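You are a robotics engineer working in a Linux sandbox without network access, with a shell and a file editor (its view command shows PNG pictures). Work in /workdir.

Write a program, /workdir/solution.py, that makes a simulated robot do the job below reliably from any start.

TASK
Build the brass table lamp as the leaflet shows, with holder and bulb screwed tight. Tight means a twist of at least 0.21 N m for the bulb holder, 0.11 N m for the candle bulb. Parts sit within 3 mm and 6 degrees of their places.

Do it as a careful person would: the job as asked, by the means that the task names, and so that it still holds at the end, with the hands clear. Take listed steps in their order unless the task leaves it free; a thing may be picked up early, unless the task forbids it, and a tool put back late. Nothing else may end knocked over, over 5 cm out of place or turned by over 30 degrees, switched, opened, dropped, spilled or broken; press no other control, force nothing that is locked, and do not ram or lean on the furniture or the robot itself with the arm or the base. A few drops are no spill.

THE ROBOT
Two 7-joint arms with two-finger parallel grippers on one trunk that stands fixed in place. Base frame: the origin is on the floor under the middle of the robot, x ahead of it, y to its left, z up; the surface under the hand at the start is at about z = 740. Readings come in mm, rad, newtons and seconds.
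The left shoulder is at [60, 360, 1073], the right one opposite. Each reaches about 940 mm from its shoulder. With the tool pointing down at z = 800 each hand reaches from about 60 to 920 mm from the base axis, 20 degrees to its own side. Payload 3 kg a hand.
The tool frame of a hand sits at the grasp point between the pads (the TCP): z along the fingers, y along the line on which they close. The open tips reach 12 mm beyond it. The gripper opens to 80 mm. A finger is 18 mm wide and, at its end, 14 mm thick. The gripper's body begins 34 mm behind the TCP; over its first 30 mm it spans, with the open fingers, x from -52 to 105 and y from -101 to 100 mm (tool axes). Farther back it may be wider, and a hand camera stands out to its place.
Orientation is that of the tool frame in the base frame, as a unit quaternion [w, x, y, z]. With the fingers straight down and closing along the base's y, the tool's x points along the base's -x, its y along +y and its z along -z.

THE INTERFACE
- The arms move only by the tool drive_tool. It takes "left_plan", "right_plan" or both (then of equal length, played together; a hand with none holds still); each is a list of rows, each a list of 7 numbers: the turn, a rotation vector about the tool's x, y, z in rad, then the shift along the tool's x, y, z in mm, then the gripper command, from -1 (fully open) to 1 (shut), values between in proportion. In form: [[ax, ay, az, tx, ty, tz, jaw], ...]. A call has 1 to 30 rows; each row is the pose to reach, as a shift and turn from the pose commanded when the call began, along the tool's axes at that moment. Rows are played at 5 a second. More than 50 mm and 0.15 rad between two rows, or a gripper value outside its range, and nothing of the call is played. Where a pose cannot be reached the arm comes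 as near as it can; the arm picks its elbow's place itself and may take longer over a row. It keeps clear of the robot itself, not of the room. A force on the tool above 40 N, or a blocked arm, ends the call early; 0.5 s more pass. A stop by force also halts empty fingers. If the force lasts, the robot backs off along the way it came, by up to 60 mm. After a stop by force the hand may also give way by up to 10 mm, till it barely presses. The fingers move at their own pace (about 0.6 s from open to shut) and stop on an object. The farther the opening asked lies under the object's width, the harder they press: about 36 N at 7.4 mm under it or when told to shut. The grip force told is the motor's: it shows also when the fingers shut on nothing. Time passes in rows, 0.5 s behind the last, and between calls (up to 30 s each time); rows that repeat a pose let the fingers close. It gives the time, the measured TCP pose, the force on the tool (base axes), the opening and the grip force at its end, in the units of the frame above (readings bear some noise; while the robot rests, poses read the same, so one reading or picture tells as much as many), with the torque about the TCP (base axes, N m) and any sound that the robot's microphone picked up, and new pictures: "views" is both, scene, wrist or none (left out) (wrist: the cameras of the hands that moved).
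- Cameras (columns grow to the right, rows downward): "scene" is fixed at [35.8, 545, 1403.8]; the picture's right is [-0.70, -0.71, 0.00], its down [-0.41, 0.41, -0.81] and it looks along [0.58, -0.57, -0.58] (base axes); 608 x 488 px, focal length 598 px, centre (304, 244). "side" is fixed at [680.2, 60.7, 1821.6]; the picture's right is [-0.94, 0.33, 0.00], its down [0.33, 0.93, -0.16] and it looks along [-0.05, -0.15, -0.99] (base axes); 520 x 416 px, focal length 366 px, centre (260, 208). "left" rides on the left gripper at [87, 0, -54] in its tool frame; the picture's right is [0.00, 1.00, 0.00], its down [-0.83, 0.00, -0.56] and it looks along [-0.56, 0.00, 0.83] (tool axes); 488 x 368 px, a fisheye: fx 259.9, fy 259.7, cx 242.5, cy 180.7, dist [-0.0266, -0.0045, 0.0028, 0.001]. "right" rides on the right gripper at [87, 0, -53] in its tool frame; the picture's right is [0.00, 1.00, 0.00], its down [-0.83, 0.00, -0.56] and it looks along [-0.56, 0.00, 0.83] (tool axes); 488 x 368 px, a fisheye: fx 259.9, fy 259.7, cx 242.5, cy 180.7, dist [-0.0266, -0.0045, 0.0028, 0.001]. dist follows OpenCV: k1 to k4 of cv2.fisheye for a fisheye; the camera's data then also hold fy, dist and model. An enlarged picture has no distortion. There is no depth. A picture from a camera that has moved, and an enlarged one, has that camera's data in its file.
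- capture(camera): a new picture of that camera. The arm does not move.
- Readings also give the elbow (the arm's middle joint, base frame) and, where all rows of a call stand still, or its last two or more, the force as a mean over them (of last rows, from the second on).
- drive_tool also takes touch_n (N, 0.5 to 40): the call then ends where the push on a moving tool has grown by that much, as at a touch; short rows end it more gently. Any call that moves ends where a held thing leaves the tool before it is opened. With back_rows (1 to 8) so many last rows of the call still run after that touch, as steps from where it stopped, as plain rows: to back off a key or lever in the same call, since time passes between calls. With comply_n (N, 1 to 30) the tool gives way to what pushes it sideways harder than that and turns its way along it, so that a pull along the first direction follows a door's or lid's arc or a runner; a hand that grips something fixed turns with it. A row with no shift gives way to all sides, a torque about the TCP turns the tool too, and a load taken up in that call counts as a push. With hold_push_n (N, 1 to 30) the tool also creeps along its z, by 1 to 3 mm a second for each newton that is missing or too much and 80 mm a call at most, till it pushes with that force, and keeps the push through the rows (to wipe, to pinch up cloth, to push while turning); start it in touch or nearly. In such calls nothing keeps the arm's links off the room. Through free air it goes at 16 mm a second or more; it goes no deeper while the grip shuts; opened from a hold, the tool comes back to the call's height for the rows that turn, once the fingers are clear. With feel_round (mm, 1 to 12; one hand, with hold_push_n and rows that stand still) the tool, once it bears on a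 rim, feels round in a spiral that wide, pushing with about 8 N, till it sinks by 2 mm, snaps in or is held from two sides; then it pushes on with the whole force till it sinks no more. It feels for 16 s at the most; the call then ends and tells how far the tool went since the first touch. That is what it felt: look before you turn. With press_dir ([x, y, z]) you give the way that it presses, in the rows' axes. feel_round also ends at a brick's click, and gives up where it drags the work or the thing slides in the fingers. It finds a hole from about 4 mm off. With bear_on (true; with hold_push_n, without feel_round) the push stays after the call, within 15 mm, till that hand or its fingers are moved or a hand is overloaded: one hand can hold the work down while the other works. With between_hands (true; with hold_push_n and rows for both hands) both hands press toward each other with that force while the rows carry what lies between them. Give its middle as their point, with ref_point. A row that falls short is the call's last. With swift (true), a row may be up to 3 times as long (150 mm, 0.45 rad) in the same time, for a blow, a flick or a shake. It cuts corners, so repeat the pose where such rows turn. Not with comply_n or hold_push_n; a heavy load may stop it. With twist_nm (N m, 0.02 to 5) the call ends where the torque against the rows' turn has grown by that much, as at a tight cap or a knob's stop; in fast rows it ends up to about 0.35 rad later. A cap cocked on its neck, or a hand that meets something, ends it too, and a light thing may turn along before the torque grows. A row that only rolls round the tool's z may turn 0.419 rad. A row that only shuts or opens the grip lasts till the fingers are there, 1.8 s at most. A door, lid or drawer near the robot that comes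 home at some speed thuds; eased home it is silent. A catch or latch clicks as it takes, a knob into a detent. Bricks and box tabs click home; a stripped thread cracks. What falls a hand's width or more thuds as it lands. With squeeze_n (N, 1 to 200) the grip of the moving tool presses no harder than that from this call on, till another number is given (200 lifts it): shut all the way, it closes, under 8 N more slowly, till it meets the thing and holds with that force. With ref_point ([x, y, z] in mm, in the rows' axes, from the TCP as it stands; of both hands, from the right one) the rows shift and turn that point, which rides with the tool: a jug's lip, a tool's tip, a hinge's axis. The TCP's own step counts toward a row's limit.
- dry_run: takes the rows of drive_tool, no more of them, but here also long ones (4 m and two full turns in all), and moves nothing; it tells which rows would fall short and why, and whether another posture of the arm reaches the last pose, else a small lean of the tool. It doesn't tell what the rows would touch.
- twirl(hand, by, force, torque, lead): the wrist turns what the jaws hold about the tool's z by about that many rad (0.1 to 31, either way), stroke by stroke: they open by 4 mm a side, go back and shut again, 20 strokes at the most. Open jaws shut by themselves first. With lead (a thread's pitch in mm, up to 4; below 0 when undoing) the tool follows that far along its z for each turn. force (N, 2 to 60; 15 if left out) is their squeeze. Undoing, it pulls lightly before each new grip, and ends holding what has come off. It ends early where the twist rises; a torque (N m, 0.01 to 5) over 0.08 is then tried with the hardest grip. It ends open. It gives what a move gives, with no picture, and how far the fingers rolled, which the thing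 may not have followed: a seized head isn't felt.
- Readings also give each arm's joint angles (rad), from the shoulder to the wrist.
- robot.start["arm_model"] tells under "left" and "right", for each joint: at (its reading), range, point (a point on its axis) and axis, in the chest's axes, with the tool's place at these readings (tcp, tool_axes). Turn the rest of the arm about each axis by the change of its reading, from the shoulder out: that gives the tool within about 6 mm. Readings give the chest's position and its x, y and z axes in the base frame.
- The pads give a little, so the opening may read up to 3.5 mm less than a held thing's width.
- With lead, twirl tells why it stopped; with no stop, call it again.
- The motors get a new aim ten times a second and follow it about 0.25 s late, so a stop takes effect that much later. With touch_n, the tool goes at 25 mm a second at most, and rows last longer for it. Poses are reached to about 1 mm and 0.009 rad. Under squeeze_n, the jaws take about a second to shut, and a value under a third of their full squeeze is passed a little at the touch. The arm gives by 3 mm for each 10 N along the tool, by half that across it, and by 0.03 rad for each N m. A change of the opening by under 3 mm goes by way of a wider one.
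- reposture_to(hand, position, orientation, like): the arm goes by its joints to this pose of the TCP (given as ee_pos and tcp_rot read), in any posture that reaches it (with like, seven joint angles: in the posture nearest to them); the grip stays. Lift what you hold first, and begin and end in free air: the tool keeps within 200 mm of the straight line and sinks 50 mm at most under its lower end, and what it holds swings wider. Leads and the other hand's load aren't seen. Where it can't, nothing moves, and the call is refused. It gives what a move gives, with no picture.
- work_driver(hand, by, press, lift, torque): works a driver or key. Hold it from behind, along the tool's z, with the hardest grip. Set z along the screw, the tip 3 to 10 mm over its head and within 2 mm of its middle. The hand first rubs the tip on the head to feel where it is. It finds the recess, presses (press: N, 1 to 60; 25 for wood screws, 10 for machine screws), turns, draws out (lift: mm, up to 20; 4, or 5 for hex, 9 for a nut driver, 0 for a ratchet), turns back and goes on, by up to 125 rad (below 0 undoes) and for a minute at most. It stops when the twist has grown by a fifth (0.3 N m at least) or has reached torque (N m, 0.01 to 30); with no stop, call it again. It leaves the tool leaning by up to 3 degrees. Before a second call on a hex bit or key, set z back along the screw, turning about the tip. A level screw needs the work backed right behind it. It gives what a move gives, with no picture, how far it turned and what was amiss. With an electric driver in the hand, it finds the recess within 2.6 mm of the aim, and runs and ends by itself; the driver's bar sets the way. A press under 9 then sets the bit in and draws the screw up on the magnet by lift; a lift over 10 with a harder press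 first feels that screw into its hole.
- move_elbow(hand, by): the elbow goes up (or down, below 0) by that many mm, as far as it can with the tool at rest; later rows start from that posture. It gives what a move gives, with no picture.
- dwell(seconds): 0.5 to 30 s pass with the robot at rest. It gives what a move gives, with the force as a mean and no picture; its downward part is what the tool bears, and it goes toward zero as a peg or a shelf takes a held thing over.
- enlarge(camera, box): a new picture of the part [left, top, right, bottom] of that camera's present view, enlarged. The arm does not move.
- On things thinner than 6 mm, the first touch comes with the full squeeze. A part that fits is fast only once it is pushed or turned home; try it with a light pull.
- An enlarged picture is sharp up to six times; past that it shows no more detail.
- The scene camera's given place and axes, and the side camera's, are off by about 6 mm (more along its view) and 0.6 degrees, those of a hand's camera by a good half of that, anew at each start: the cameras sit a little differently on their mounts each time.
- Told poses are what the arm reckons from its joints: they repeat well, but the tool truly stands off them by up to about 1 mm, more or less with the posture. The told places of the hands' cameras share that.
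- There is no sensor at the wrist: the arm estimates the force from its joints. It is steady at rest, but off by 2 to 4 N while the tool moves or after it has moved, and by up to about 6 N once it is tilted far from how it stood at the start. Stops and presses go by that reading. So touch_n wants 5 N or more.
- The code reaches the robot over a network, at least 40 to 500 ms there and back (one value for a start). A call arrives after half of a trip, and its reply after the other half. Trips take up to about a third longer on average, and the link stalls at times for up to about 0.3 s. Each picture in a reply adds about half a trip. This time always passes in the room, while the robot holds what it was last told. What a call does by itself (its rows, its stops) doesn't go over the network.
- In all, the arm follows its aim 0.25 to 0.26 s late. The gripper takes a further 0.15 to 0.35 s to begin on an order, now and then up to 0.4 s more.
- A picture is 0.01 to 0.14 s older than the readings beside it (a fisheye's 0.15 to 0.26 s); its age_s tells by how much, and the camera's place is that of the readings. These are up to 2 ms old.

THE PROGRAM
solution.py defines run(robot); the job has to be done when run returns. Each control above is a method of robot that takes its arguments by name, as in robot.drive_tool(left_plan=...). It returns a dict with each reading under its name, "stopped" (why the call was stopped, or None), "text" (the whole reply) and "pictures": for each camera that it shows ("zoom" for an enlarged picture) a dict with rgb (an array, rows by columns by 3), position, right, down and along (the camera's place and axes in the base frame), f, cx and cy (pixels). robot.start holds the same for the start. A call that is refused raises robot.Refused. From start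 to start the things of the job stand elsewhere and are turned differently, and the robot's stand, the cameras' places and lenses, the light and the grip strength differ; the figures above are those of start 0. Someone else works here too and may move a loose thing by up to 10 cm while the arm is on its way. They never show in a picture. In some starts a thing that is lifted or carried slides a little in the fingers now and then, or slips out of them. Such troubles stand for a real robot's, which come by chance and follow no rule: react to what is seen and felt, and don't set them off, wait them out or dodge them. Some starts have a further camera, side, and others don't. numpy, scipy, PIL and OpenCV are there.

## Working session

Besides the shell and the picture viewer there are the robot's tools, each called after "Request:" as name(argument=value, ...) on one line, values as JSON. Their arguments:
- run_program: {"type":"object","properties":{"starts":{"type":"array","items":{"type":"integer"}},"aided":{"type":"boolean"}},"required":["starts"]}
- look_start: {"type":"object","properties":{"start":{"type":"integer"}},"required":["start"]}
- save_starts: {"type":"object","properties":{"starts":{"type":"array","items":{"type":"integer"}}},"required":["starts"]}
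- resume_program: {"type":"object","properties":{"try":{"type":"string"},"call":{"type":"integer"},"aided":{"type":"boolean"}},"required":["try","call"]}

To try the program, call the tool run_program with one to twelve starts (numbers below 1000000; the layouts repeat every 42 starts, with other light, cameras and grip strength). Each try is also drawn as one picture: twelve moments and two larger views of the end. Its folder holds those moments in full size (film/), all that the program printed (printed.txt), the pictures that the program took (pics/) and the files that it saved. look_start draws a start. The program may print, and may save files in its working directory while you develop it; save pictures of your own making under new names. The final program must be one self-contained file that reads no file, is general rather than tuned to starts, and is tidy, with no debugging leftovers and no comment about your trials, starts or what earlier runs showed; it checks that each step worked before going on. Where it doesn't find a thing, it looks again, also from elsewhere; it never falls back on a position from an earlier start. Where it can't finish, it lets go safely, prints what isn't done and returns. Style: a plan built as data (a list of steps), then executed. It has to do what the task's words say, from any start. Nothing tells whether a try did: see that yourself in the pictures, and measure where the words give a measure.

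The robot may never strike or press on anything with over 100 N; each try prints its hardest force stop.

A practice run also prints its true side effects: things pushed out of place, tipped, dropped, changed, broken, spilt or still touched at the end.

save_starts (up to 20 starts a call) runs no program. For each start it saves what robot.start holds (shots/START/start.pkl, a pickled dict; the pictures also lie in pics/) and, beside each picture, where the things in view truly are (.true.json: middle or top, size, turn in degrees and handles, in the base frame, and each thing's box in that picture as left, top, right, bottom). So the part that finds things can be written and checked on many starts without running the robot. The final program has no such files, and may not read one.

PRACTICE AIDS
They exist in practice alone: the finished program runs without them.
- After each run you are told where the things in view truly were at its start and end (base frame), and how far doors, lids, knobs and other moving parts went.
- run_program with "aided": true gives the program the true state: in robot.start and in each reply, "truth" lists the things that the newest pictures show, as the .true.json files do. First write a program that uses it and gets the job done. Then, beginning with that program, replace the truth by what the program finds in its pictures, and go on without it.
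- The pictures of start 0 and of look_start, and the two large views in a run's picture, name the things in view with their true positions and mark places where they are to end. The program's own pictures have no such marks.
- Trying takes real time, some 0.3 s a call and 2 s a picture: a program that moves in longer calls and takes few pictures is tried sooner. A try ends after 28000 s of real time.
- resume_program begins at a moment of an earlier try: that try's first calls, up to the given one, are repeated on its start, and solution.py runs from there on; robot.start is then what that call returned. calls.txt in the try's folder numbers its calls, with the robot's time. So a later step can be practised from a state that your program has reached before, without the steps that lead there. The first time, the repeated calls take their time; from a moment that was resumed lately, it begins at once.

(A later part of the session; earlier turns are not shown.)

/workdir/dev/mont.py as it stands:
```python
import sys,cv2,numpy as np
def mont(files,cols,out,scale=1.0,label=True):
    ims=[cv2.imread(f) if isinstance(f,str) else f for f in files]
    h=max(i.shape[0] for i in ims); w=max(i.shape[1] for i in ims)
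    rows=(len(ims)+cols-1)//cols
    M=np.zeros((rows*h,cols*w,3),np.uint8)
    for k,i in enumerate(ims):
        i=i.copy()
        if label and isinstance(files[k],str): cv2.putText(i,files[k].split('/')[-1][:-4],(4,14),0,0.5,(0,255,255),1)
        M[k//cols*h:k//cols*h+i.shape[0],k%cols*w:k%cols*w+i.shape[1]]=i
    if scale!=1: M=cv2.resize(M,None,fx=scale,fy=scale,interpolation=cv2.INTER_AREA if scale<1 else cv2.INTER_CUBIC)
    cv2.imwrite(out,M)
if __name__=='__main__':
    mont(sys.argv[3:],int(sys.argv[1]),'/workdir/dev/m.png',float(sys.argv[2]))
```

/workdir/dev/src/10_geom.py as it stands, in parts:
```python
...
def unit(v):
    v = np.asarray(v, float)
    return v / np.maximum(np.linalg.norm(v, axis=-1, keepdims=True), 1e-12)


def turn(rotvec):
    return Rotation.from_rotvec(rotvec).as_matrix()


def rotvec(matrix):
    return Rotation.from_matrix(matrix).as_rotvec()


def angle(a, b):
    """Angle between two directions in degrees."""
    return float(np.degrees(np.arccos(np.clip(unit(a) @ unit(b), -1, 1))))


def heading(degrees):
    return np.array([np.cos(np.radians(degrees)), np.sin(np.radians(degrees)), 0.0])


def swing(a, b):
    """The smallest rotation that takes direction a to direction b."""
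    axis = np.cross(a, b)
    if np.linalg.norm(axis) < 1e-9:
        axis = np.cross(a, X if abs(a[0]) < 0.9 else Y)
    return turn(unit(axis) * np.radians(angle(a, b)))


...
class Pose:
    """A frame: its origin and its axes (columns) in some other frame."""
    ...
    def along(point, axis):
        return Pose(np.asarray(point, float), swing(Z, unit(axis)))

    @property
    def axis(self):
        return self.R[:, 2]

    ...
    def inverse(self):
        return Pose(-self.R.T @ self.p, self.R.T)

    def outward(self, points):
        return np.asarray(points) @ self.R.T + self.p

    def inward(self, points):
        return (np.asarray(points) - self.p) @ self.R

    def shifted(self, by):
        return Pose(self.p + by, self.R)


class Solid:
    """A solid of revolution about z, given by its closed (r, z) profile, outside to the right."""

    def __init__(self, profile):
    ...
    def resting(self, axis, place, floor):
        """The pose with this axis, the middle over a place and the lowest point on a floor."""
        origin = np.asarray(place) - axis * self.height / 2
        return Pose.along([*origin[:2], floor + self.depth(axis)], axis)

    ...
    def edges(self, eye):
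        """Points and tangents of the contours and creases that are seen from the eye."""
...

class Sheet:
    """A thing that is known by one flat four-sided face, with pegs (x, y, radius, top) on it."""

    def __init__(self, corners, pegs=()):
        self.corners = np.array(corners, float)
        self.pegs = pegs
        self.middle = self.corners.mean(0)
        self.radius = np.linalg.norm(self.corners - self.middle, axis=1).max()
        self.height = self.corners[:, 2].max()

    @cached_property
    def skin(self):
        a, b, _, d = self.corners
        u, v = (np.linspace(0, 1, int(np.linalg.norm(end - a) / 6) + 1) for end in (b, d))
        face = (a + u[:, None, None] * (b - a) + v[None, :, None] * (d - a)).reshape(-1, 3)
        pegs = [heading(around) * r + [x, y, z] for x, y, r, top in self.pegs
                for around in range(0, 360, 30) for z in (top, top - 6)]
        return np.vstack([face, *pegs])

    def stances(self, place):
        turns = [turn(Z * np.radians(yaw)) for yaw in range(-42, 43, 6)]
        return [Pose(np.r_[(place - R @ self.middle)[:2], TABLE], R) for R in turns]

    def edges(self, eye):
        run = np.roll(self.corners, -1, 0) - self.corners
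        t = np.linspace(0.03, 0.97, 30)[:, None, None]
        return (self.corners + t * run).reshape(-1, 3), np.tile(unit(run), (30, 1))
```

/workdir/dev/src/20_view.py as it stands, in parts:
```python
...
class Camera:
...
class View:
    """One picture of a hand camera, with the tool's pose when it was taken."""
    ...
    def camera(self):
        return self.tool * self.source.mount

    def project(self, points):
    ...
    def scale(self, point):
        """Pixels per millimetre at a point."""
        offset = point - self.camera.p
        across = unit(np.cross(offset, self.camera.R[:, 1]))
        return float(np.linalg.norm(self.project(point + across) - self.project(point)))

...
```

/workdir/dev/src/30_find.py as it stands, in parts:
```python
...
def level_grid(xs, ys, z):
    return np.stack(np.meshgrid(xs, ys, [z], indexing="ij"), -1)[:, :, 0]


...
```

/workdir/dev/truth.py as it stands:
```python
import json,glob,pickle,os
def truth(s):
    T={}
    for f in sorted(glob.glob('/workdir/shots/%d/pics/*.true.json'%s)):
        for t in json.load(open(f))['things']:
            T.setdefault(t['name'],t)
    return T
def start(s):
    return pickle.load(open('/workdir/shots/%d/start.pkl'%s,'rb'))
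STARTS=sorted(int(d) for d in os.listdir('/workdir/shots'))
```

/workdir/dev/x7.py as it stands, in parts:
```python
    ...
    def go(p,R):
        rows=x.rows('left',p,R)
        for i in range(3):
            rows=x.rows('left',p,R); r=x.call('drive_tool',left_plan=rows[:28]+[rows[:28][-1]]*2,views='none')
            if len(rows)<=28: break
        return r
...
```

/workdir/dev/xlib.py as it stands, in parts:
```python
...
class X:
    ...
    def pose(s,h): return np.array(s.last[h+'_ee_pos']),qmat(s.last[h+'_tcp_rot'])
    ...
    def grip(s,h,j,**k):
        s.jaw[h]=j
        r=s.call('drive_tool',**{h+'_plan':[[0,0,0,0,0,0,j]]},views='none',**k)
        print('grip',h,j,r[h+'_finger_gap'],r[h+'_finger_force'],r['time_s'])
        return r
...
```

```bash
cd /workdir/dev; cat > t14.py <<'E'
from dv import *
D=pickle.load(open('../runs/016_start1/lean.pkl','rb')); M=start(1)['arm_model']['left']
def fk(j):
    T=Pose(np.zeros(3),np.eye(3)); pts=[]
    for i in range(7):
        pts.append(T.outward(M['point'][i])+[0,0,1073]); R=turn(np.array(M['axis'][i])*(j[i]-M['at'][i])); p=np.array(M['point'][i]); T=T*Pose(p-R@p,R)
    return pts
S=np.array([60,360,1073.])
def limb(pose):
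    last=pose.p-207*pose.axis; wrist=last-88*unit((last-S)*[1,1,0])
    for _ in range(3):
        span=wrist-S; d=np.linalg.norm(span); e=span/d; al=(326.6**2-392.8**2+d*d)/(2*d); up=unit(Z-e*e[2])
        elbow=S+al*e+np.sqrt(max(326.6**2-al*al,0))*up; n=unit(np.cross(Z,e))
        f=turn(n*np.radians(12))@unit(wrist-elbow); m=np.cross(n,f)
        u=unit(f-pose.axis*(f@pose.axis)); 
        if pose.axis@m<0 and abs(pose.axis@n)<abs(pose.axis@m): u=-u
        wrist=last-88*u
    return wrist,elbow,np.degrees(np.arctan2(pose.axis@n,pose.axis@m)),angle(f,pose.axis),pose.axis@m
for d in D:
    pts=fk(d['j']); w,e,j5,j6,zm=limb(Pose(np.array(d['P'],float),d['R']))
    print(d['P'][:2],d['tilt'],d['d'],'err %.0f %.0f'%(np.linalg.norm(d['q']-d['P']),np.degrees(np.linalg.norm(rotvec(d['Q']@d['R'].T)))),'j',np.degrees(d['j']).round().astype(int),'dW',(pts[4]-w).round().astype(int),'dE',(np.array(d['e'])-e).round().astype(int),'%.0f %.0f %.2f'%(j5,j6,zm),'%.1f'%d['t'],d['dr'][:5],(d['stop'] or '')[:30])
E
python3 t14.py
```

```text
[400, 300] 35 0 err 1 6 j [ 43 -54 -49 174 -69  35  -1] dW [46 55 31] dE [ 32 172 -58] 0 5 0.09 2.7 left  
[400, 300] 35 45 err 1 0 j [ 48 -45 -32 170 -71  54  13] dW [13  7  9] dE [ 49 118 -23] 51 35 0.36 2.6 every 
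[400, 300] 35 90 err 1 0 j [ 60 -29 -33 155 -50  74   2] dW [11  8  6] dE [ 44  78 -12] 38 64 0.71 2.7 every 
[400, 300] 35 135 err 1 0 j [ 70 -17 -48 141 -28  85 -17] dW [ 9 10  3] dE [29 65 -8] 19 81 0.93 2.6 every 
[400, 300] 35 180 err 0 0 j [ 81 -21 -69 136 -14  88 -30] dW [ 6 23 -2] dE [ 22 105 -19] 0 86 1.00 2.6 every 
[400, 300] 35 225 err 0 0 j [ 76 -43 -73 142 -14  79 -31] dW [  3  45 -19] dE [ 15 211 -78] -19 81 0.93 2.8 every 
[400, 300] 35 270 err 1 0 j [ 62 -60 -70 158 -24  57 -33] dW [ -4  61 -41] dE [   0  271 -141] -38 64 0.71 2.6 every 
[400, 300] 35 315 err 0 0 j [ 47 -63 -66 173 -47  33 -26] dW [  3  83 -46] dE [  15  238 -121] -51 35 0.36 2.7 every 
[400, 300] 60 0 err 0 31 j [ 43 -55 -49 174 -69  35  -1] dW [ 77  49 124] dE [-119  201 -100] 180 53 -0.80 2.2 left  
[400, 300] 60 45 err 1 0 j [ 43 -38 -15 174 -90  59  39] dW [ 1 -1  1] dE [29 47 -3] 87 50 0.05 3.6 every 
[400, 300] 60 90 err 0 0 j [ 57 -13 -20 151 -54  86  11] dW [3 0 1] dE [17 19 -1] 51 83 0.62 3.4 every 
[400, 300] 60 135 err 1 0 j [ 67   5 -41 130 -23 100 -23] dW [-2 -3 -1] dE [ -8 -16   0] 25 101 0.89 3.5 every 
[400, 300] 60 180 err 1 0 j [ 73  23 -67 121   9 110 -61] dW [ -4 -24  -3] dE [ -17 -102  -20] 0 109 0.95 3.4 every 
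[400, 300] 60 225 err 1 0 j [ 91 -45 -92 132  -1  92 -36] dW [-10  42 -27] dE [-17 214 -90] -25 101 0.89 3.5 every 
[400, 300] 60 270 err 1 0 j [ 63 -72 -84 156 -14  58 -44] dW [-29  42 -63] dE [ -71  299 -219] -51 83 0.62 3.5 every 
[400, 300] 60 315 err 1 0 j [ -22  -38   14  174   90   59 -129] dW [2 0 0] dE [ 12 -52  -2] -87 50 0.05 5.1 every 
[420, 0] 35 0 err 0 0 j [-12 -13  66 148  63   5 -94] dW [-29 -65  17] dE [-51 -53  -9] 180 2 -0.04 2.7 every 
[420, 0] 35 45 err 1 0 j [-30 -42  85 147  35  21 -60] dW [-70 -43 -49] dE [-166 -142  -84] 57 31 0.28 2.6 every 
[420, 0] 35 90 err 0 0 j [-41 -48  90 130  16  54 -52] dW [-44 -25 -33] dE [-178 -136 -100] 39 63 0.69 2.7 every 
[420, 0] 35 135 err 0 0 j [-62 -40 104 110  12  83 -57] dW [-29 -22 -16] dE [-126 -106  -58] 20 86 0.94 2.7 every 
[420, 0] 35 180 err 1 0 j [-82 -36 116 100  23  99 -65] dW [-19 -23  -3] dE [-85 -94 -37] 0 95 1.00 2.7 every 
[420, 0] 35 225 err 1 0 j [-89 -27 118 107  38  95 -74] dW [ -7 -21   5] dE [-57 -86 -23] -20 86 0.94 2.7 every 
[420, 0] 35 270 err 0 0 j [-37   9  74 129  31  59 -73] dW [ 1  8 -4] dE [24 35 -3] -39 63 0.69 2.6 every 
[420, 0] 35 315 err 1 0 j [ -12  -11   53  142   66   38 -100] dW [ 1 -6  4] dE [-30 -38  -4] -57 31 0.28 2.7 every 
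[420, 0] 60 0 err 1 0 j [ -31  -53   85  149  143   35 -143] dW [-26 -98  87] dE [-250 -118 -111] -180 46 -0.72 4.7 every 
[420, 0] 60 45 err 0 0 j [-32 -66  99 149  61   5 -65] dW [ -70  -27 -121] dE [-235 -184 -206] 96 45 -0.07 3.7 every 
[420, 0] 60 90 err 0 0 j [-40 -72  93 128  14  57 -48] dW [-44  -6 -60] dE [-240 -132 -198] 56 81 0.55 3.8 every 
[420, 0] 60 135 err 1 0 j [-69 -58 108  96   5 102 -61] dW [-34 -17 -30] dE [-148 -100  -90] 30 110 0.82 3.5 every 
[420, 0] 60 180 err 1 0 j [-98 -54 124  75  22 130 -70] dW [-24 -29  -7] dE [-77 -84 -44] 0 125 0.82 3.7 every 
[420, 0] 60 225 err 1 0 j [-108  -42  128   91   47  124  -77] dW [ -3 -22   7] dE [-52 -96 -33] -30 110 0.82 3.5 every 
[420, 0] 60 270 err 1 1 j [-96 -22 118 122  69  96 -98] dW [ 4 -6  5] dE [-36 -83 -16] -56 81 0.55 3.5 every 
[420, 0] 60 315 err 1 0 j [ -13   -8   47  146   97   51 -132] dW [-1  2 -1] dE [-18 -27  -2] -96 45 -0.07 3.5 every 
[620, 0] 35 0 err 0 0 j [  9  17  22 123 -26   8 -25] dW [20 22  4] dE [21 32 -3] -0 6 0.10 2.6 every 
[620, 0] 35 45 err 0 0 j [ 19  18  18 113 -55  38  -1] dW [4 2 3] dE [15 20 -2] 49 35 0.37 2.7 every 
[620, 0] 35 90 err 1 0 j [ 26  29  19  92 -46  74 -16] dW [4 2 3] dE [22 24 -2] 37 70 0.75 2.7 every 
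[620, 0] 35 135 err 1 0 j [ 29  47  19  59 -32 105 -32] dW [5 7 3] dE [18 22 -3] 21 102 0.91 2.7 every 
[620, 0] 35 180 err 2 2 j [ 27  64  21  27 -16 123 -41] dW [-4  9  0] dE [-3  5  1] 0 125 0.82 2.8 every 
[620, 0] 35 225 err 0 0 j [  8  50  32  60   1 100 -43] dW [ 7 12 -6] dE [ 22  43 -11] -21 102 0.91 2.7 every 
[620, 0] 35 270 err 1 1 j [ -8  33  40  94  15  63 -58] dW [ 2 14 -9] dE [ 32  69 -13] -37 70 0.75 2.6 every 
[620, 0] 35 315 err 1 0 j [-14  23  47 116  22  26 -68] dW [  1  21 -15] dE [ 38  69 -11] -49 35 0.37 2.6 every 
[620, 0] 60 0 err 1 1 j [ 34  22  -1 131  -1 -32 -44] dW [2 2 2] dE [-3 -1  1] -180 33 -0.55 4.1 every 
[620, 0] 60 45 err 1 0 j [ 60  19 -23 116 -86  37  33] dW [-1  0 -2] dE [-19 -26  -3] 92 43 -0.02 3.3 every 
[620, 0] 60 90 err 1 0 j [ 59  35 -15  89 -50  81 -13] dW [-3 -1 -3] dE [-21 -20  -2] 57 85 0.54 3.4 every 
[620, 0] 60 135 err 2 12 j [ 45  67 -11  27 -22 124 -46] dW [-7 37 28] dE [-4 19 13] 40 132 0.57 3.1 left  
[620, 0] 60 180 err 2 27 j [ 33  64   0  25  -1 124 -45] dW [-82  51  41] dE [-43  27  13] 0 146 0.57 2.7 left  
[620, 0] 60 225 err 1 13 j [ 20  67  12  25  21 124 -43] dW [-37  -9  29] dE [-19  -4   9] -40 132 0.57 3.0 left  
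[620, 0] 60 270 err 1 0 j [ -1  37  25  90  45  77 -75] dW [-1  5 -6] dE [15 47 -6] -57 85 0.54 3.4 every 
[620, 0] 60 315 err 1 0 j [  -8   21   39  117   81   32 -122] dW [-3  0 -3] dE [26 51 -7] -92 43 -0.02 3.6 every 
```

```bash
cd /workdir
cd dev/src; python3 - <<'E'
import re
s=open('10_geom.py').read()
s=s.replace('''    return Rotation.from_rotvec(rotvec).as_matrix()
''','''    return cv2.Rodrigues(np.asarray(rotvec, float))[0]
''')
s=s.replace('''        return Pose(np.asarray(point, float), swing(Z, unit(axis)))
''','''        """The frame at a point with its z along an axis and its y level."""
        z = unit(axis)
        y = unit(np.cross(Z, z)) if np.hypot(*z[:2]) > 1e-9 else Y
        return Pose(np.asarray(point, float), np.column_stack([np.cross(y, z), y, z]))
''')
s=s.replace('''        return Pose(self.p + by, self.R)
''','''        return Pose(self.p + by, self.R)

    def rolled(self, degrees):
        """Turned about its own z."""
        return Pose(self.p, self.R @ turn(Z * np.radians(degrees)))
''')
open('10_geom.py','w').write(s)
E
cat > 40_arms.py <<'E'


# --------------------------------------------------------------------------- the arms

class Trouble(Exception):
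    """Something went otherwise than planned."""


class Link:
    """The robot, with its newest readings."""

    def __init__(self, robot):
        self.robot = robot
        self.readings = dict(robot.start)

    def call(self, control, **arguments):
        try:
            reply = getattr(self.robot, control)(**arguments)
        except self.robot.Refused as refusal:
            raise Trouble(f"{control} was refused: {refusal}") from refusal
        self.readings.update(reply)
        return reply


def pointing(yaw, direction=-Z):
    """Axes of a tool that points in a direction, with its camera looking toward a yaw."""
    return swing(-Z, direction) @ turn(Z * np.radians(yaw)) @ np.diag([-1.0, 1.0, -1.0])


@dataclass(frozen=True)
class Grip:
    part: Thing
    held: Pose              # the part's pose in the tool's frame
    width: float            # the part's width between the pads
    opening: float          # how far the fingers open to take it and to let it go
    cost: float


class Hand:
    """One arm with its gripper and its camera."""

    def __init__(self, link, name, side):
        self.link, self.name, self.side = link, name, side
        start = link.readings
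        self.shoulder = np.add(start["chest position"], start["arm_model"][name]["point"][0])
        self.lens = start["pictures"][name]
        axes = Rotation.from_matrix(np.column_stack([self.lens[key] for key in ("right", "down", "along")]))
        self.camera = Camera(self.pose.inverse() * Pose(np.array(self.lens["position"]), axes.as_matrix()))
        self.rest = Pose(np.array([380.0, 440 * side, 1100]), pointing(0))
        self.jaw = -1.0
        self.grip = None

    def reading(self, key):
        return np.array(self.link.readings[f"{self.name}_{key}"], float)

    @property
    def pose(self):
        return Pose(self.reading("ee_pos"), Rotation.from_quat(np.roll(self.reading("tcp_rot"), -1)).as_matrix())

    @property
    def gap(self):
        return float(self.reading("finger_gap"))

    # What the arm can do

    def easy_yaw(self, point):
        """The yaw at which the last joint is in the middle of its range, with the tool at a point."""
        x, y, _ = point - self.shoulder
        return np.degrees(np.arctan2(y, x)) - 45 * self.side

    def yaw(self, pose):
        """The tool's yaw, counted the way round that the last joint allows."""
        x, y, _ = swing(pose.axis, -Z) @ -pose.R[:, 0]
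        easy = self.easy_yaw(pose.p)
        return easy + (np.degrees(np.arctan2(y, x)) - easy + 180) % 360 - 180

    def limb(self, pose):
        """Rough places of the last joint, the wrist and the elbow, with the tool at a pose."""
        last = pose.p - HAND_LENGTH * pose.axis
        hinge = unit(np.cross(Z, last - self.shoulder))
        wrist = last - WRIST_OFFSET * unit(np.cross(pose.axis, hinge))
        span = np.linalg.norm(wrist - self.shoulder)
        toward = (wrist - self.shoulder) / span
        along = min((UPPER_ARM ** 2 - FOREARM ** 2 + span ** 2) / (2 * span), UPPER_ARM)
        elbow = self.shoulder + along * toward + np.sqrt(max(UPPER_ARM ** 2 - along ** 2, 0)) * np.cross(toward, hinge)
        return last, wrist, elbow

    def strain(self, pose):
        """How awkward a pose is for the arm; infinite if it is out of reach."""
        _, wrist, elbow = self.limb(pose)
        span = np.linalg.norm(wrist - self.shoulder)
        twist = abs(self.yaw(pose) - self.easy_yaw(pose.p))
        lean = angle(pose.axis, -Z)
        bend = pose.axis @ np.cross(unit(np.cross(Z, wrist - self.shoulder)), unit(wrist - elbow))
        if not 215 < span < UPPER_ARM + FOREARM - 6 or twist > 140 or (lean > 40 and not 0.45 < bend):
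            return np.inf
        return (twist / 120) ** 4 + np.exp((span - 700) / 15) + lean / 20 * max(0.6 - bend, 0)

    def way(self, start, end, step=40.0):
        """Poses that lead from one pose to another, at most a step apart."""
        yaws, axes = (self.yaw(start), self.yaw(end)), (start.axis, end.axis)
        turning = 1.15 * (abs(yaws[1] - yaws[0]) + angle(*axes))
        count = int(max(np.linalg.norm(end.p - start.p), 5 * turning) / step) + 1
        lean = rotvec(swing(*axes))
        return [Pose(start.p + t * (end.p - start.p), pointing(np.interp(t, (0, 1), yaws), turn(t * lean) @ axes[0]))
                for t in np.arange(1, count + 1) / count]

    def plan(self, poses):
        """The rows that lead through these poses, as the argument of a call."""
        back = self.pose.inverse()
        steps = [back * pose for pose in poses]
        return {f"{self.name}_plan": [np.r_[rotvec(step.R), step.p, self.jaw].tolist() for step in steps]}

    def can_pass(self, stations):
        """Whether the robot itself finds these poses in reach, one after the other."""
        stations = [self.pose, *stations]
        poses = [pose for leg in zip(stations, stations[1:]) for pose in self.way(*leg, step=350)]
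        return "every row is in reach" in self.link.call("dry_run", **self.plan(poses[:30]))["text"]

    # Moving

    def drive(self, poses, **options):
        """One call that leads through a few poses and lets the arm settle at the last."""
        reply = self.link.call("drive_tool", **self.plan(poses + poses[-1:] * 2), views="none", **options)
        self.check_grip()
        return reply

    def follow(self, poses, **options):
        """Drive through any number of poses. Tell whether nothing stopped the arm."""
        return not any(self.drive(poses[i:i + 20], **options)["stopped"] for i in range(0, len(poses), 20))

    def travel(self, poses):
        if not self.follow(poses) or np.linalg.norm(self.pose.p - poses[-1].p) > 5:
            raise Trouble(f"the {self.name} arm did not get through")

    def move(self, goal, step=25.0):
        self.travel(self.way(self.pose, goal, step))

    def settle(self, goal):
        """Move to a pose close by, as exactly as the arm can."""
        for _ in range(5):
            self.move(goal, 10)
            if np.linalg.norm((self.pose.p - goal.p)[:2]) < 0.45:
                break

    def sink(self, goal):
        """Go down to a pose slowly, stopping at a touch. Tell how far above it the tool ends."""
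        self.follow(self.way(self.pose, goal, 5), touch_n=6)
        return self.pose.p[2] - goal.p[2]

    # Gripping

    def open(self, gap):
        self.grip, self.jaw = None, float(np.clip(1 - gap / 40, -1, 1))
        self.link.call("drive_tool", **self.plan([self.pose]), views="none")

    def shut(self, grip, force):
        self.jaw = 1.0
        self.link.call("drive_tool", **self.plan([self.pose] * 2), views="none", squeeze_n=force)
        self.grip = grip
        self.check_grip()

    def check_grip(self):
        if self.grip and self.gap < 0.5 * self.grip.width:
            part, self.grip = self.grip.part, None
            raise Trouble(f"the {part.name} is not in the fingers")

    # Looking

    def view(self, picture):
        return View(picture, self.camera, self.pose, self.gap)

    def wide_view(self):
        return self.view(self.link.call("capture", camera=self.name)["pictures"][self.name])

    def close_view(self, points, margin):
        """An enlarged picture of these points, with a margin of some millimetres round them."""
        lens = self.view(self.lens)
        pixels = lens.project(points)
        half = max(np.ptp(pixels, axis=0).max() / 2 + margin * lens.scale(points.mean(0)), 40)
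        size = np.array(lens.rgb.shape[1::-1])
        half = min(half, size.min() / 2)
        centre = np.clip((pixels.min(0) + pixels.max(0)) / 2, half, size - half)
        box = np.r_[centre - half, centre + half].astype(int).tolist()
        return self.view(self.link.call("enlarge", camera=self.name, box=box)["pictures"]["zoom"])
E
```

```text
(no output)
```

```bash
cd /workdir/dev/src; cat > 00_head.py <<'E'
"""Build the brass table lamp: stack the parts on the foot's rod, screw holder and bulb tight,
and put chimney and shade on.

The hand cameras find every thing by its colour and by fitting its known shape to the pictures'
edges. Grips and paths are chosen against a model of what stands on the worktop. PLAN, at the end
of the file, lists the steps.

Lengths are in mm and, unless said otherwise, in the robot's base frame.
"""
import heapq
from dataclasses import dataclass, replace
from functools import cached_property, lru_cache
from itertools import product

import cv2
import numpy as np
from scipy.optimize import least_squares
from scipy.spatial import ConvexHull, cKDTree
from scipy.spatial.transform import Rotation

X, Y, Z = np.eye(3)

# The worktop
TABLE = 740.0
BOARD = 10.0
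WORKTOP = (230, 1000, -580, 580)    # x and y bounds of the search for things

# The arm, and the gripper as boxes (x, x, y, y, z, z) in the tool's frame
UPPER_ARM, FOREARM, WRIST_OFFSET, HAND_LENGTH = 326.6, 392.8, 88.0, 207.0
PALM = (-28, 28, -102, 102, -105, -34)
GRIPPER = [(-32, 32, -102, 102, -105, -34), (-52, -28, -20, 20, -80, -44),
           (68, 106, -15, 15, -88, -46), (25, 75, -8, 8, -100, -65)]

# Pictures
FAINT_EDGE = 8.0
COARSE = (20, 15, 12, 9, 6, 4, 3, 2, 2)             # reaches of the search for edges, step by step
ROUGH = (4, 3, 2, 1.5, 1)
FINE = (2, 1.5, 1, 0.7, 0.5, 0.4, 0.3, 0.3)
SURVEY = ((470, 380, 20), (470, 130, 20), (640, 130, 10), (640, 380, 10))   # camera x, y and tool pitch

# Mean and spread of log(red / green), log(blue / green) and log(green), against the table's grey
COLOURS = {
    "grey": ((0.00, 0.00, -0.08), (0.020, 0.020, 0.20)),
    "wood": ((0.25, -0.32, 0.00), (0.040, 0.050, 0.18)),
    "brass": ((0.25, -0.85, 0.05), (0.060, 0.200, 0.45)),
    "green": ((-0.45, -0.32, -0.45), (0.180, 0.100, 0.30)),
    "white": ((0.035, -0.05, 0.42), (0.025, 0.030, 0.18)),
    "brown": ((0.27, -0.20, -0.75), (0.070, 0.090, 0.35)),
    "black": ((0.06, -0.06, -1.25), (0.070, 0.090, 0.40)),
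    "glass": ((0.06, -0.13, -0.08), (0.035, 0.040, 0.20)),
    "purple": ((0.48, 0.45, -1.00), (0.120, 0.160, 0.25)),
}
E
python3 - <<'E'
s=open('10_geom.py').read()
s=s.replace('''@dataclass(frozen=True)
class Pose:''','''def box_distance(points, boxes):
    """Distance from each point to the nearest of some boxes."""
    boxes = np.asarray(boxes)
    outside = np.maximum(np.maximum(boxes[:, ::2] - points[:, None], points[:, None] - boxes[:, 1::2]), 0)
    return np.sqrt((outside ** 2).sum(-1).min(-1))


def finger_boxes(gap):
    boxes = []
    for x, inner, outer, back, front in ((9.5, 0, 14, -7, 12), (11, 3, 22, -20, -7), (12, 9, 27, -34, -20)):
        boxes += [(-x, x, gap / 2 + inner, gap / 2 + outer, back, front),
                  (-x, x, -gap / 2 - outer, -gap / 2 - inner, back, front)]
    return boxes


@dataclass(frozen=True, eq=False)
class Pose:''')
s=s.replace('''class Sheet:''','''class Upright(Solid):
    """A solid that always stands on the table."""

    def stances(self, place):
        return [self.resting(Z, place, TABLE)]


class Sheet:''')
s=s.replace("        axis = np.cross(a, X if","        axis = np.cross(a, X if")
open('10_geom.py','w').write(s)
E
cat > 15_things.py <<'E'


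# --------------------------------------------------------------------------- the things

@dataclass(frozen=True, eq=False)
class Thing:
    name: str
    colour: str
    shape: object
    holds: tuple = ()       # heights and widths at which it can be gripped, the best first
    squeeze: float = 35.0


def ring(*outside):
    """A solid with the bore for the rod, which is chamfered at its lower end."""
    return Solid([(5.3, 0), *outside, (4.5, outside[-1][1]), (4.5, 0.8)])


def board(x, y, *pegs):
    return Sheet([(-x, -y, BOARD), (x, -y, BOARD), (x, y, BOARD), (-x, y, BOARD)], pegs)


ROD_RADIUS, ROD_TOP = 3.75, 161.0

FOOT = Thing("foot", "brass", Upright([
    (0, 1.5), (61, 1.5), (61, 9.65), (51.85, 12.2), (49.25, 17.05), (29.85, 20.9), (28.05, 24),
    (ROD_RADIUS, 24), (ROD_RADIUS, ROD_TOP - 2), (3, ROD_TOP), (0, ROD_TOP)]))
COLLAR = Thing("collar", "brass", ring((24, 0), (23.5, 9.5), (13.9, 14.8), (13, 22)), ((18.5, 27), (6, 48)))
COLUMN = Thing("column", "green", ring((14.85, 0), (12.9, 56)), ((46, 27), (36, 27.5), (24, 28.5), (12, 29)))
BEAD = Thing("bead", "white", ring((11, 0), (17.9, 7), (17.9, 19), (11, 26)), ((13, 36),))
SLEEVE = Thing("sleeve", "brown", ring((11, 0), (11, 20)), ((12, 22),))
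CUP = Thing("cup", "brass", ring((28.7, 0), (29, 15), (27.7, 15), (26.4, 4)), ((9, 58),))
HOLDER = Thing("bulb holder", "black", Solid([
    (5.3, 0), (13.6, 0), (14.4, 1.5), (14.6, 17), (15.1, 19), (15, 38), (14.1, 40), (8.6, 40),
    (7.3, 38.7), (7, 24), (0, 24), (0, 12), (4.3, 12), (4.3, 1)]), ((30, 30), (22, 30), (10, 29.5)))
BULB = Thing("bulb", "white", Solid([
    (0, 0), (4.6, 0), (6.8, 3.8), (6.8, 15.8), (10.5, 16), (16.4, 29), (16.4, 46.2), (5, 68.2),
    (3.8, 70), (0, 70)]), ((38, 33),), squeeze=20.0)
CHIMNEY = Thing("chimney", "glass", Solid([(22, 0), (25, 0), (25, 112), (22, 112)]),
                ((98, 50), (80, 50), (56, 50), (32, 50), (14, 50)), squeeze=20.0)
SHADE = Thing("shade", "purple", Solid([
    (0, 0), (65.9, 0), (64.5, 3.8), (31.9, 72.7), (12, 72.7), (8, 77), (8.1, 92.3), (6.7, 94), (0, 94)]),
    ((86, 16),))
LEAFLET = Thing("leaflet", "white", Sheet([(0, -210, 0), (193, -210, 265), (193, 210, 265), (0, 210, 0)]))
PARTS_BOARD = Thing("parts board", "wood", board(
    123.5, 107, (-87, -67.5, 14, 28), (-87, -1, 4, 22), (-83.5, 66, 4, 22)))
PEG_BOARD = Thing("peg board", "wood", board(79, 84, *[(x, y, 4, 22) for x in (-45, 40) for y in (-40, 50)]))

PARTS = (SHADE, CHIMNEY, COLUMN, BULB, BEAD, CUP, COLLAR, HOLDER, SLEEVE)   # the plainest to see first
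E
cat > 50_plan.py <<'E'


# --------------------------------------------------------------------------- choosing grips and paths

class Obstacles:
    """The things on the worktop, as the points of their surfaces."""
    FAR = 25.0

    def __init__(self, poses):
        skins = [pose.outward(thing.shape.skin) for thing, pose in poses.items()] + [[[0, 0, 0]]]
        self.points = np.vstack(skins)
        self.owners = np.repeat(np.arange(len(skins)), [len(skin) for skin in skins])
        self.tree = cKDTree(self.points)

    def gaps(self, hand, pose, opening, grip=None):
        """How near the arm and its load come to each thing and, last, to the table (at most FAR)."""
        groups = [finger_boxes(opening), GRIPPER]
        if grip:
            corners = grip.held.outward(grip.part.shape.corners)
            groups.append([np.c_[corners.min(0), corners.max(0)].ravel()])
        centres, radii = hand.balls(pose)
        distances, nearest = self.tree.query(centres)
        gaps = np.full(self.owners[-1] + 1, self.FAR)
        np.minimum.at(gaps, self.owners[nearest], distances - radii)
        lowest = np.min(centres[:, 2] - radii)
        points = pose.inward(self.points)
        for boxes in map(np.array, groups):
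            low, high = boxes[:, ::2], boxes[:, 1::2]
            near = ((points > low.min(0) - self.FAR) & (points < high.max(0) + self.FAR)).all(1)
            np.minimum.at(gaps, self.owners[near], box_distance(points[near], boxes))
            lowest = min(lowest, pose.p[2] + np.minimum(low * pose.R[2], high * pose.R[2]).sum(1).min())
        gaps[-1] = min(lowest - TABLE, self.FAR)
        return gaps

    def risk(self, hand, pose, opening):
        """A cost for how close the arm comes to things on its way down to a pose and up again."""
        gaps = self.FAR
        for lift in (0, 12, 30, 60):
            gaps = np.minimum(gaps, self.gaps(hand, pose.shifted(lift * Z), opening))
            if gaps.min() < 1.8:
                return np.inf
        return float(np.sum(4 * np.exp((2 - gaps) / 3)))

    def route(self, hand, goal):
        """The lowest clear path for a hand: straight up, across, and straight down to a pose."""
        start, step = hand.pose, 30 if hand.grip else 40
        for height in np.arange(min(start.p[2], goal.p[2]), 1250, 20):
            over = [end.shifted(Z * max(height - end.p[2], 0)) for end in (start, goal)]
            across = [over[0]] + hand.way(*over, step)
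            if all(self.gaps(hand, pose, hand.gap, hand.grip).min() > 15 for pose in across):
                return hand.way(start, over[0], step) + across[1:] + hand.way(over[1], goal, step)
        raise Trouble(f"no clear path for the {hand.name} arm")


def cheapest(options, extra):
    """Yield (cost, item) in order of cost: that listed in the options plus a further, costly to find."""
    heap = [(cost, i, False, item) for i, (cost, item) in enumerate(options)]
    heapq.heapify(heap)
    while heap and heap[0][0] < np.inf:
        cost, i, complete, item = heapq.heappop(heap)
        if complete:
            yield cost, item
        else:
            heapq.heappush(heap, (cost + extra(item), i, True, item))


def first_in_reach(ranked, in_reach):
    """The first of some ranked items that passes the robot's own test of reach, or None."""
    return next((item for _, (_, item) in zip(range(40), ranked) if in_reach(item)), None)


@lru_cache(None)
def grips(part):
    """The ways to hold a part across its axis: where on it, how deep in the fingers, and at what tilt."""
    found = []
    for (rank, (height, width)), depth, tilt in product(enumerate(part.holds), (3, 6, 9), range(-180, 180, 10)):
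        axis = turn(Y * np.radians(tilt)) @ -Z
        held = Pose.along(depth * Z - height * axis, axis)
        skin = held.outward(part.shape.skin)
        if box_distance(skin, finger_boxes(width + 3)).min() > 0.2 and box_distance(skin, GRIPPER).min() > 4:
            cost = 0.7 * rank + (depth / 7) ** 2
            found += [Grip(part, held, width, width + spare, cost) for spare in (14, 8)]
    return found


def tool_poses(target, grip, most):
    """Poses of a tool that holds its part at a target and leans at most so far, with a cost for leaning."""
    back = grip.held.inverse()
    poses = [target.rolled(roll) * back for roll in range(0, 360, 10)]
    slants = np.degrees([(np.arccos(np.clip(-pose.R[2, 2], -1, 1)), np.arcsin(pose.R[2, 1] * 0.999)) for pose in poses])
    return [((lean / (0.45 * max(most, 45))) ** 2 + (slope / 8) ** 2, pose)
            for pose, (lean, slope) in zip(poses, slants) if lean <= most and abs(slope) < 25]


def headroom(grip):
    """How far the rod may reach beyond the held part's lower end before it meets the gripper."""
    lengths = np.arange(0, 200.0)
    sides = [grip.held.outward(np.outer(lengths, Z) + side * ROD_RADIUS * X) for side in (-1, 1)]
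    blocked = np.min([box_distance(side, GRIPPER) for side in sides], axis=0) < 2.5
    return lengths[blocked].min(initial=np.inf)


@dataclass(frozen=True, eq=False)
class Goal:
    """Where a part is to be put."""
    targets: list           # cost and pose of each place that will do
    hover: float            # how far above its place the part is held first
    lean: float = 70.0      # how far the tool may lean there
    rod: float = 0.0        # how far the rod reaches above the place

    def rise(self, grip):
        """How far above its place the part must be let go, to slide down the rest of the rod."""
        return max(self.rod - headroom(grip), 0)

    def placings(self, hand, grip, obstacles):
        """Ranked poses of the tool in which to let the part go."""
        rise = self.rise(grip)
        options = [(cost + leaning + rise / 50, pose.shifted(rise * Z)) for cost, target in self.targets
                   for leaning, pose in tool_poses(target, grip, self.lean)]

        def extra(pose):
            strain = max(hand.strain(pose), hand.strain(pose.shifted((self.hover - rise) * Z)))
            return strain if np.isinf(strain) else strain + obstacles.risk(hand, pose, grip.opening)

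        return cheapest(options, extra)

    def stations(self, grip, pose):
        return [pose.shifted((self.hover - self.rise(grip)) * Z), pose]


def choose_pick(hands, part, pose, goal, obstacles, shunned):
    """Hand, grip and tool pose with which a part can be taken and brought to a goal, or None.

    Tool poses like the shunned ones, which have failed before, are taken last.
    """
    @lru_cache(None)
    def placing(hand, grip):
        return next(goal.placings(hand, grip, obstacles), (np.inf, None))

    def extra(item):
        hand, grip, tool = item
        cost = hand.strain(tool)
        if cost < np.inf:
            cost += placing(hand, grip)[0]
        if cost < np.inf:
            cost += obstacles.risk(hand, tool, grip.opening)
        return cost + 5 * sum(abs(tool.R[:, 1] @ other.R[:, 1]) > 0.9 for other in shunned)

    def in_reach(item):
        hand, grip, tool = item
        above = tool.shifted(100 * Z)
        return hand.can_pass([above, tool, above, *goal.stations(grip, placing(hand, grip)[1])])

    target = Pose.along(pose.p, pose.axis)
    options = [(grip.cost + cost + 2 * (hand.side * pose.p[1] < -120), (hand, grip, tool))
               for grip in grips(part) for cost, tool in tool_poses(target, grip, 60) for hand in hands]
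    return first_in_reach(cheapest(options, extra), in_reach)


def free_places(part, obstacles, near):
    """A few places on the bare table, in reach of both arms, with room round them, and a cost for each."""
    grid = level_grid(np.arange(340, 661, 10.0), np.arange(-280, 281, 10.0), TABLE).reshape(-1, 3)
    room = cKDTree(obstacles.points[:, :2]).query(grid[:, :2])[0] - max(part.shape.radius, part.shape.middle[2])
    cost = np.exp((60 - room) / 25) + np.linalg.norm(grid - near, axis=1) / 400 + np.abs(grid[:, 1]) / 200
    cost[room < 12] = np.inf
    places = []
    while len(places) < 6 and cost.min() < np.inf:
        places.append((cost.min(), grid[cost.argmin()]))
        cost[np.linalg.norm(grid - places[-1][1], axis=1) < 70] = np.inf
    return places


def table_goals(part, obstacles, near):
    """Where a part may be put down to be gripped anew: upright if it can be, else lying."""
    places = free_places(part, obstacles, near)
    lying = part.shape.stances(near)[2::3]
    return [Goal([(cost, part.shape.resting(axis, place, TABLE)) for cost, place in places for axis in axes], 25)
            for axes in ([Z], [pose.axis for pose in lying])]


def viewpoints(hand, point, yaws):
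    """Tool poses from which the hand's camera looks at a point, each with a cost."""
    outward = unit((point - hand.shoulder) * [1, 1, 0])
    options = []
    for (cost, yaw), lean, distance in product(yaws, (0, 0.25, 0.5), (230, 300, 370)):
        R = pointing(hand.easy_yaw(point) + yaw, unit(lean * outward - Z))
        camera = Pose(np.zeros(3), R) * hand.camera.mount
        options.append((cost + 2 * lean + distance / 100, Pose(point - distance * camera.axis - camera.p, R)))
    return options
E
python3 - <<'E'
s=open('40_arms.py').read()
s=s.replace('''    def strain(self, pose):''','''    def balls(self, pose):
        """Centres and radii of balls that cover the arm behind the gripper, however its wrist swings."""
        last, wrist, elbow = self.limb(pose)
        wrists = [last + turn(swung * pose.axis) @ (wrist - last) for swung in (-0.9, 0, 0.9)]
        forearm = [wrist + t * (elbow - wrist) for t in (0.2, 0.4, 0.6)]
        centres = [pose.p - 125 * pose.axis, pose.p - 165 * pose.axis, last, *wrists, *forearm]
        return np.array(centres), np.array([58, 70, 58, 58, 58, 58, 70, 70, 70])

    def strain(self, pose):''')
s=s.replace("@dataclass(frozen=True)\nclass Grip","@dataclass(frozen=True, eq=False)\nclass Grip")
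open('40_arms.py','w').write(s)
E
cd ..; cat > fake.py <<'E'
# offline check of the planner on the true layouts (no pictures, no dry_run)
from dv import *
NAMES={FOOT:'lamp foot',COLLAR:'lamp collar',COLUMN:'fluted column',BEAD:'china bead',SLEEVE:'wooden sleeve',CUP:'brass cup',HOLDER:'bulb holder',BULB:'candle bulb',CHIMNEY:'glass chimney',SHADE:'pleated shade',LEAFLET:'leaflet',PARTS_BOARD:'parts board',PEG_BOARD:'peg board'}
def true_pose(th,t):
    c=np.array(t['centre'],float)
    if isinstance(th.shape,Sheet):
        R=turn(Z*np.radians(t['yaw']+90)); return Pose(np.r_[(c-R@th.shape.middle)[:2],TABLE],R)
    if th is FOOT: return Pose.along([*c[:2],TABLE],Z)
    a=turn(heading(t['yaw'])*np.radians(t['tilt']))@Z if t['tilt']>45 else Z
    if t['tilt']>45: return th.shape.resting(a,c,TABLE if c[2]-th.shape.radius<745 else TABLE+10)
    return Pose.along(c-a*th.shape.height/2+(3*Z if t['tilt'] else 0),a)
E
python3 -c "
from fake import *
GT=pickle.load(open('gt.pkl','rb'))
for s in (2,4,9,15,16,20,22,31,36,41):
    T=truth(s)
    for th in PARTS:
        t=T[NAMES[th]]
        if t['tilt']>45: print(s,th.name,t['yaw'],t['tilt'],t['centre'],Pose(*GT[s][th.name.split()[-1]]).axis,true_pose(th,t).axis)
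print([s for s in range(42) if 'leaflet' not in truth(s)])
print(len(grips(COLLAR)),[(round(angle(g.held.axis,-Z)),g.width,round(g.held.p[2],1)) for g in grips(COLLAR) if g.width<30][::2])
"
```

```text
2 column -91.0 92 [720.0, 267.0, 753.0] [ 0.99  0.15 -0.04] [-1.    0.02 -0.03]
2 bulb holder -31.0 90 [768.0, -82.0, 755.0] [-0.64 -0.77  0.  ] [-0.52 -0.86  0.  ]
4 column -87.0 92 [347.0, 131.0, 753.0] [ 0.98  0.17 -0.03] [-1.   -0.05 -0.03]
9 sleeve -101.0 90 [693.0, 58.0, 750.0] [-0.99  0.17 -0.  ] [-0.98  0.19  0.  ]
15 chimney 1.0 90 [626.0, 31.0, 765.0] [ 0. -1. -0.] [ 0.02 -1.    0.  ]
16 bead -84.0 94 [368.0, 268.0, 757.0] [ 0.98  0.17 -0.07] [-0.99 -0.1  -0.07]
20 column -69.0 92 [449.0, 247.0, 753.0] [ 0.98  0.18 -0.03] [-0.93 -0.36 -0.03]
20 bead 27.0 88 [495.0, 384.0, 757.0] [-0.34  0.94  0.03] [ 0.45 -0.89  0.03]
22 chimney 170.0 90 [758.0, -16.0, 765.0] [-0.34 -0.94 -0.  ] [0.17 0.98 0.  ]
31 sleeve 98.0 90 [704.0, 31.0, 750.0] [-0.99 -0.17 -0.  ] [0.99 0.14 0.  ]
36 chimney 175.0 90 [848.0, -91.0, 764.0] [-0.01 -1.   -0.  ] [0.09 1.   0.  ]
41 column -172.0 92 [594.0, 413.0, 753.0] [ 0.01 -1.   -0.03] [-0.14  0.99 -0.03]
[0, 2, 3, 4, 5, 6, 8, 9, 10, 12, 18, 19, 20, 22, 23, 24, 27, 28, 30, 31, 32, 34, 35, 36, 37, 39, 41]
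228 [(0, 27, np.float64(24.5)), (20, 27, np.float64(26.4)), (10, 27, np.float64(27.2)), (0, 27, np.float64(27.5)), (10, 27, np.float64(27.2)), (20, 27, np.float64(26.4))]
```

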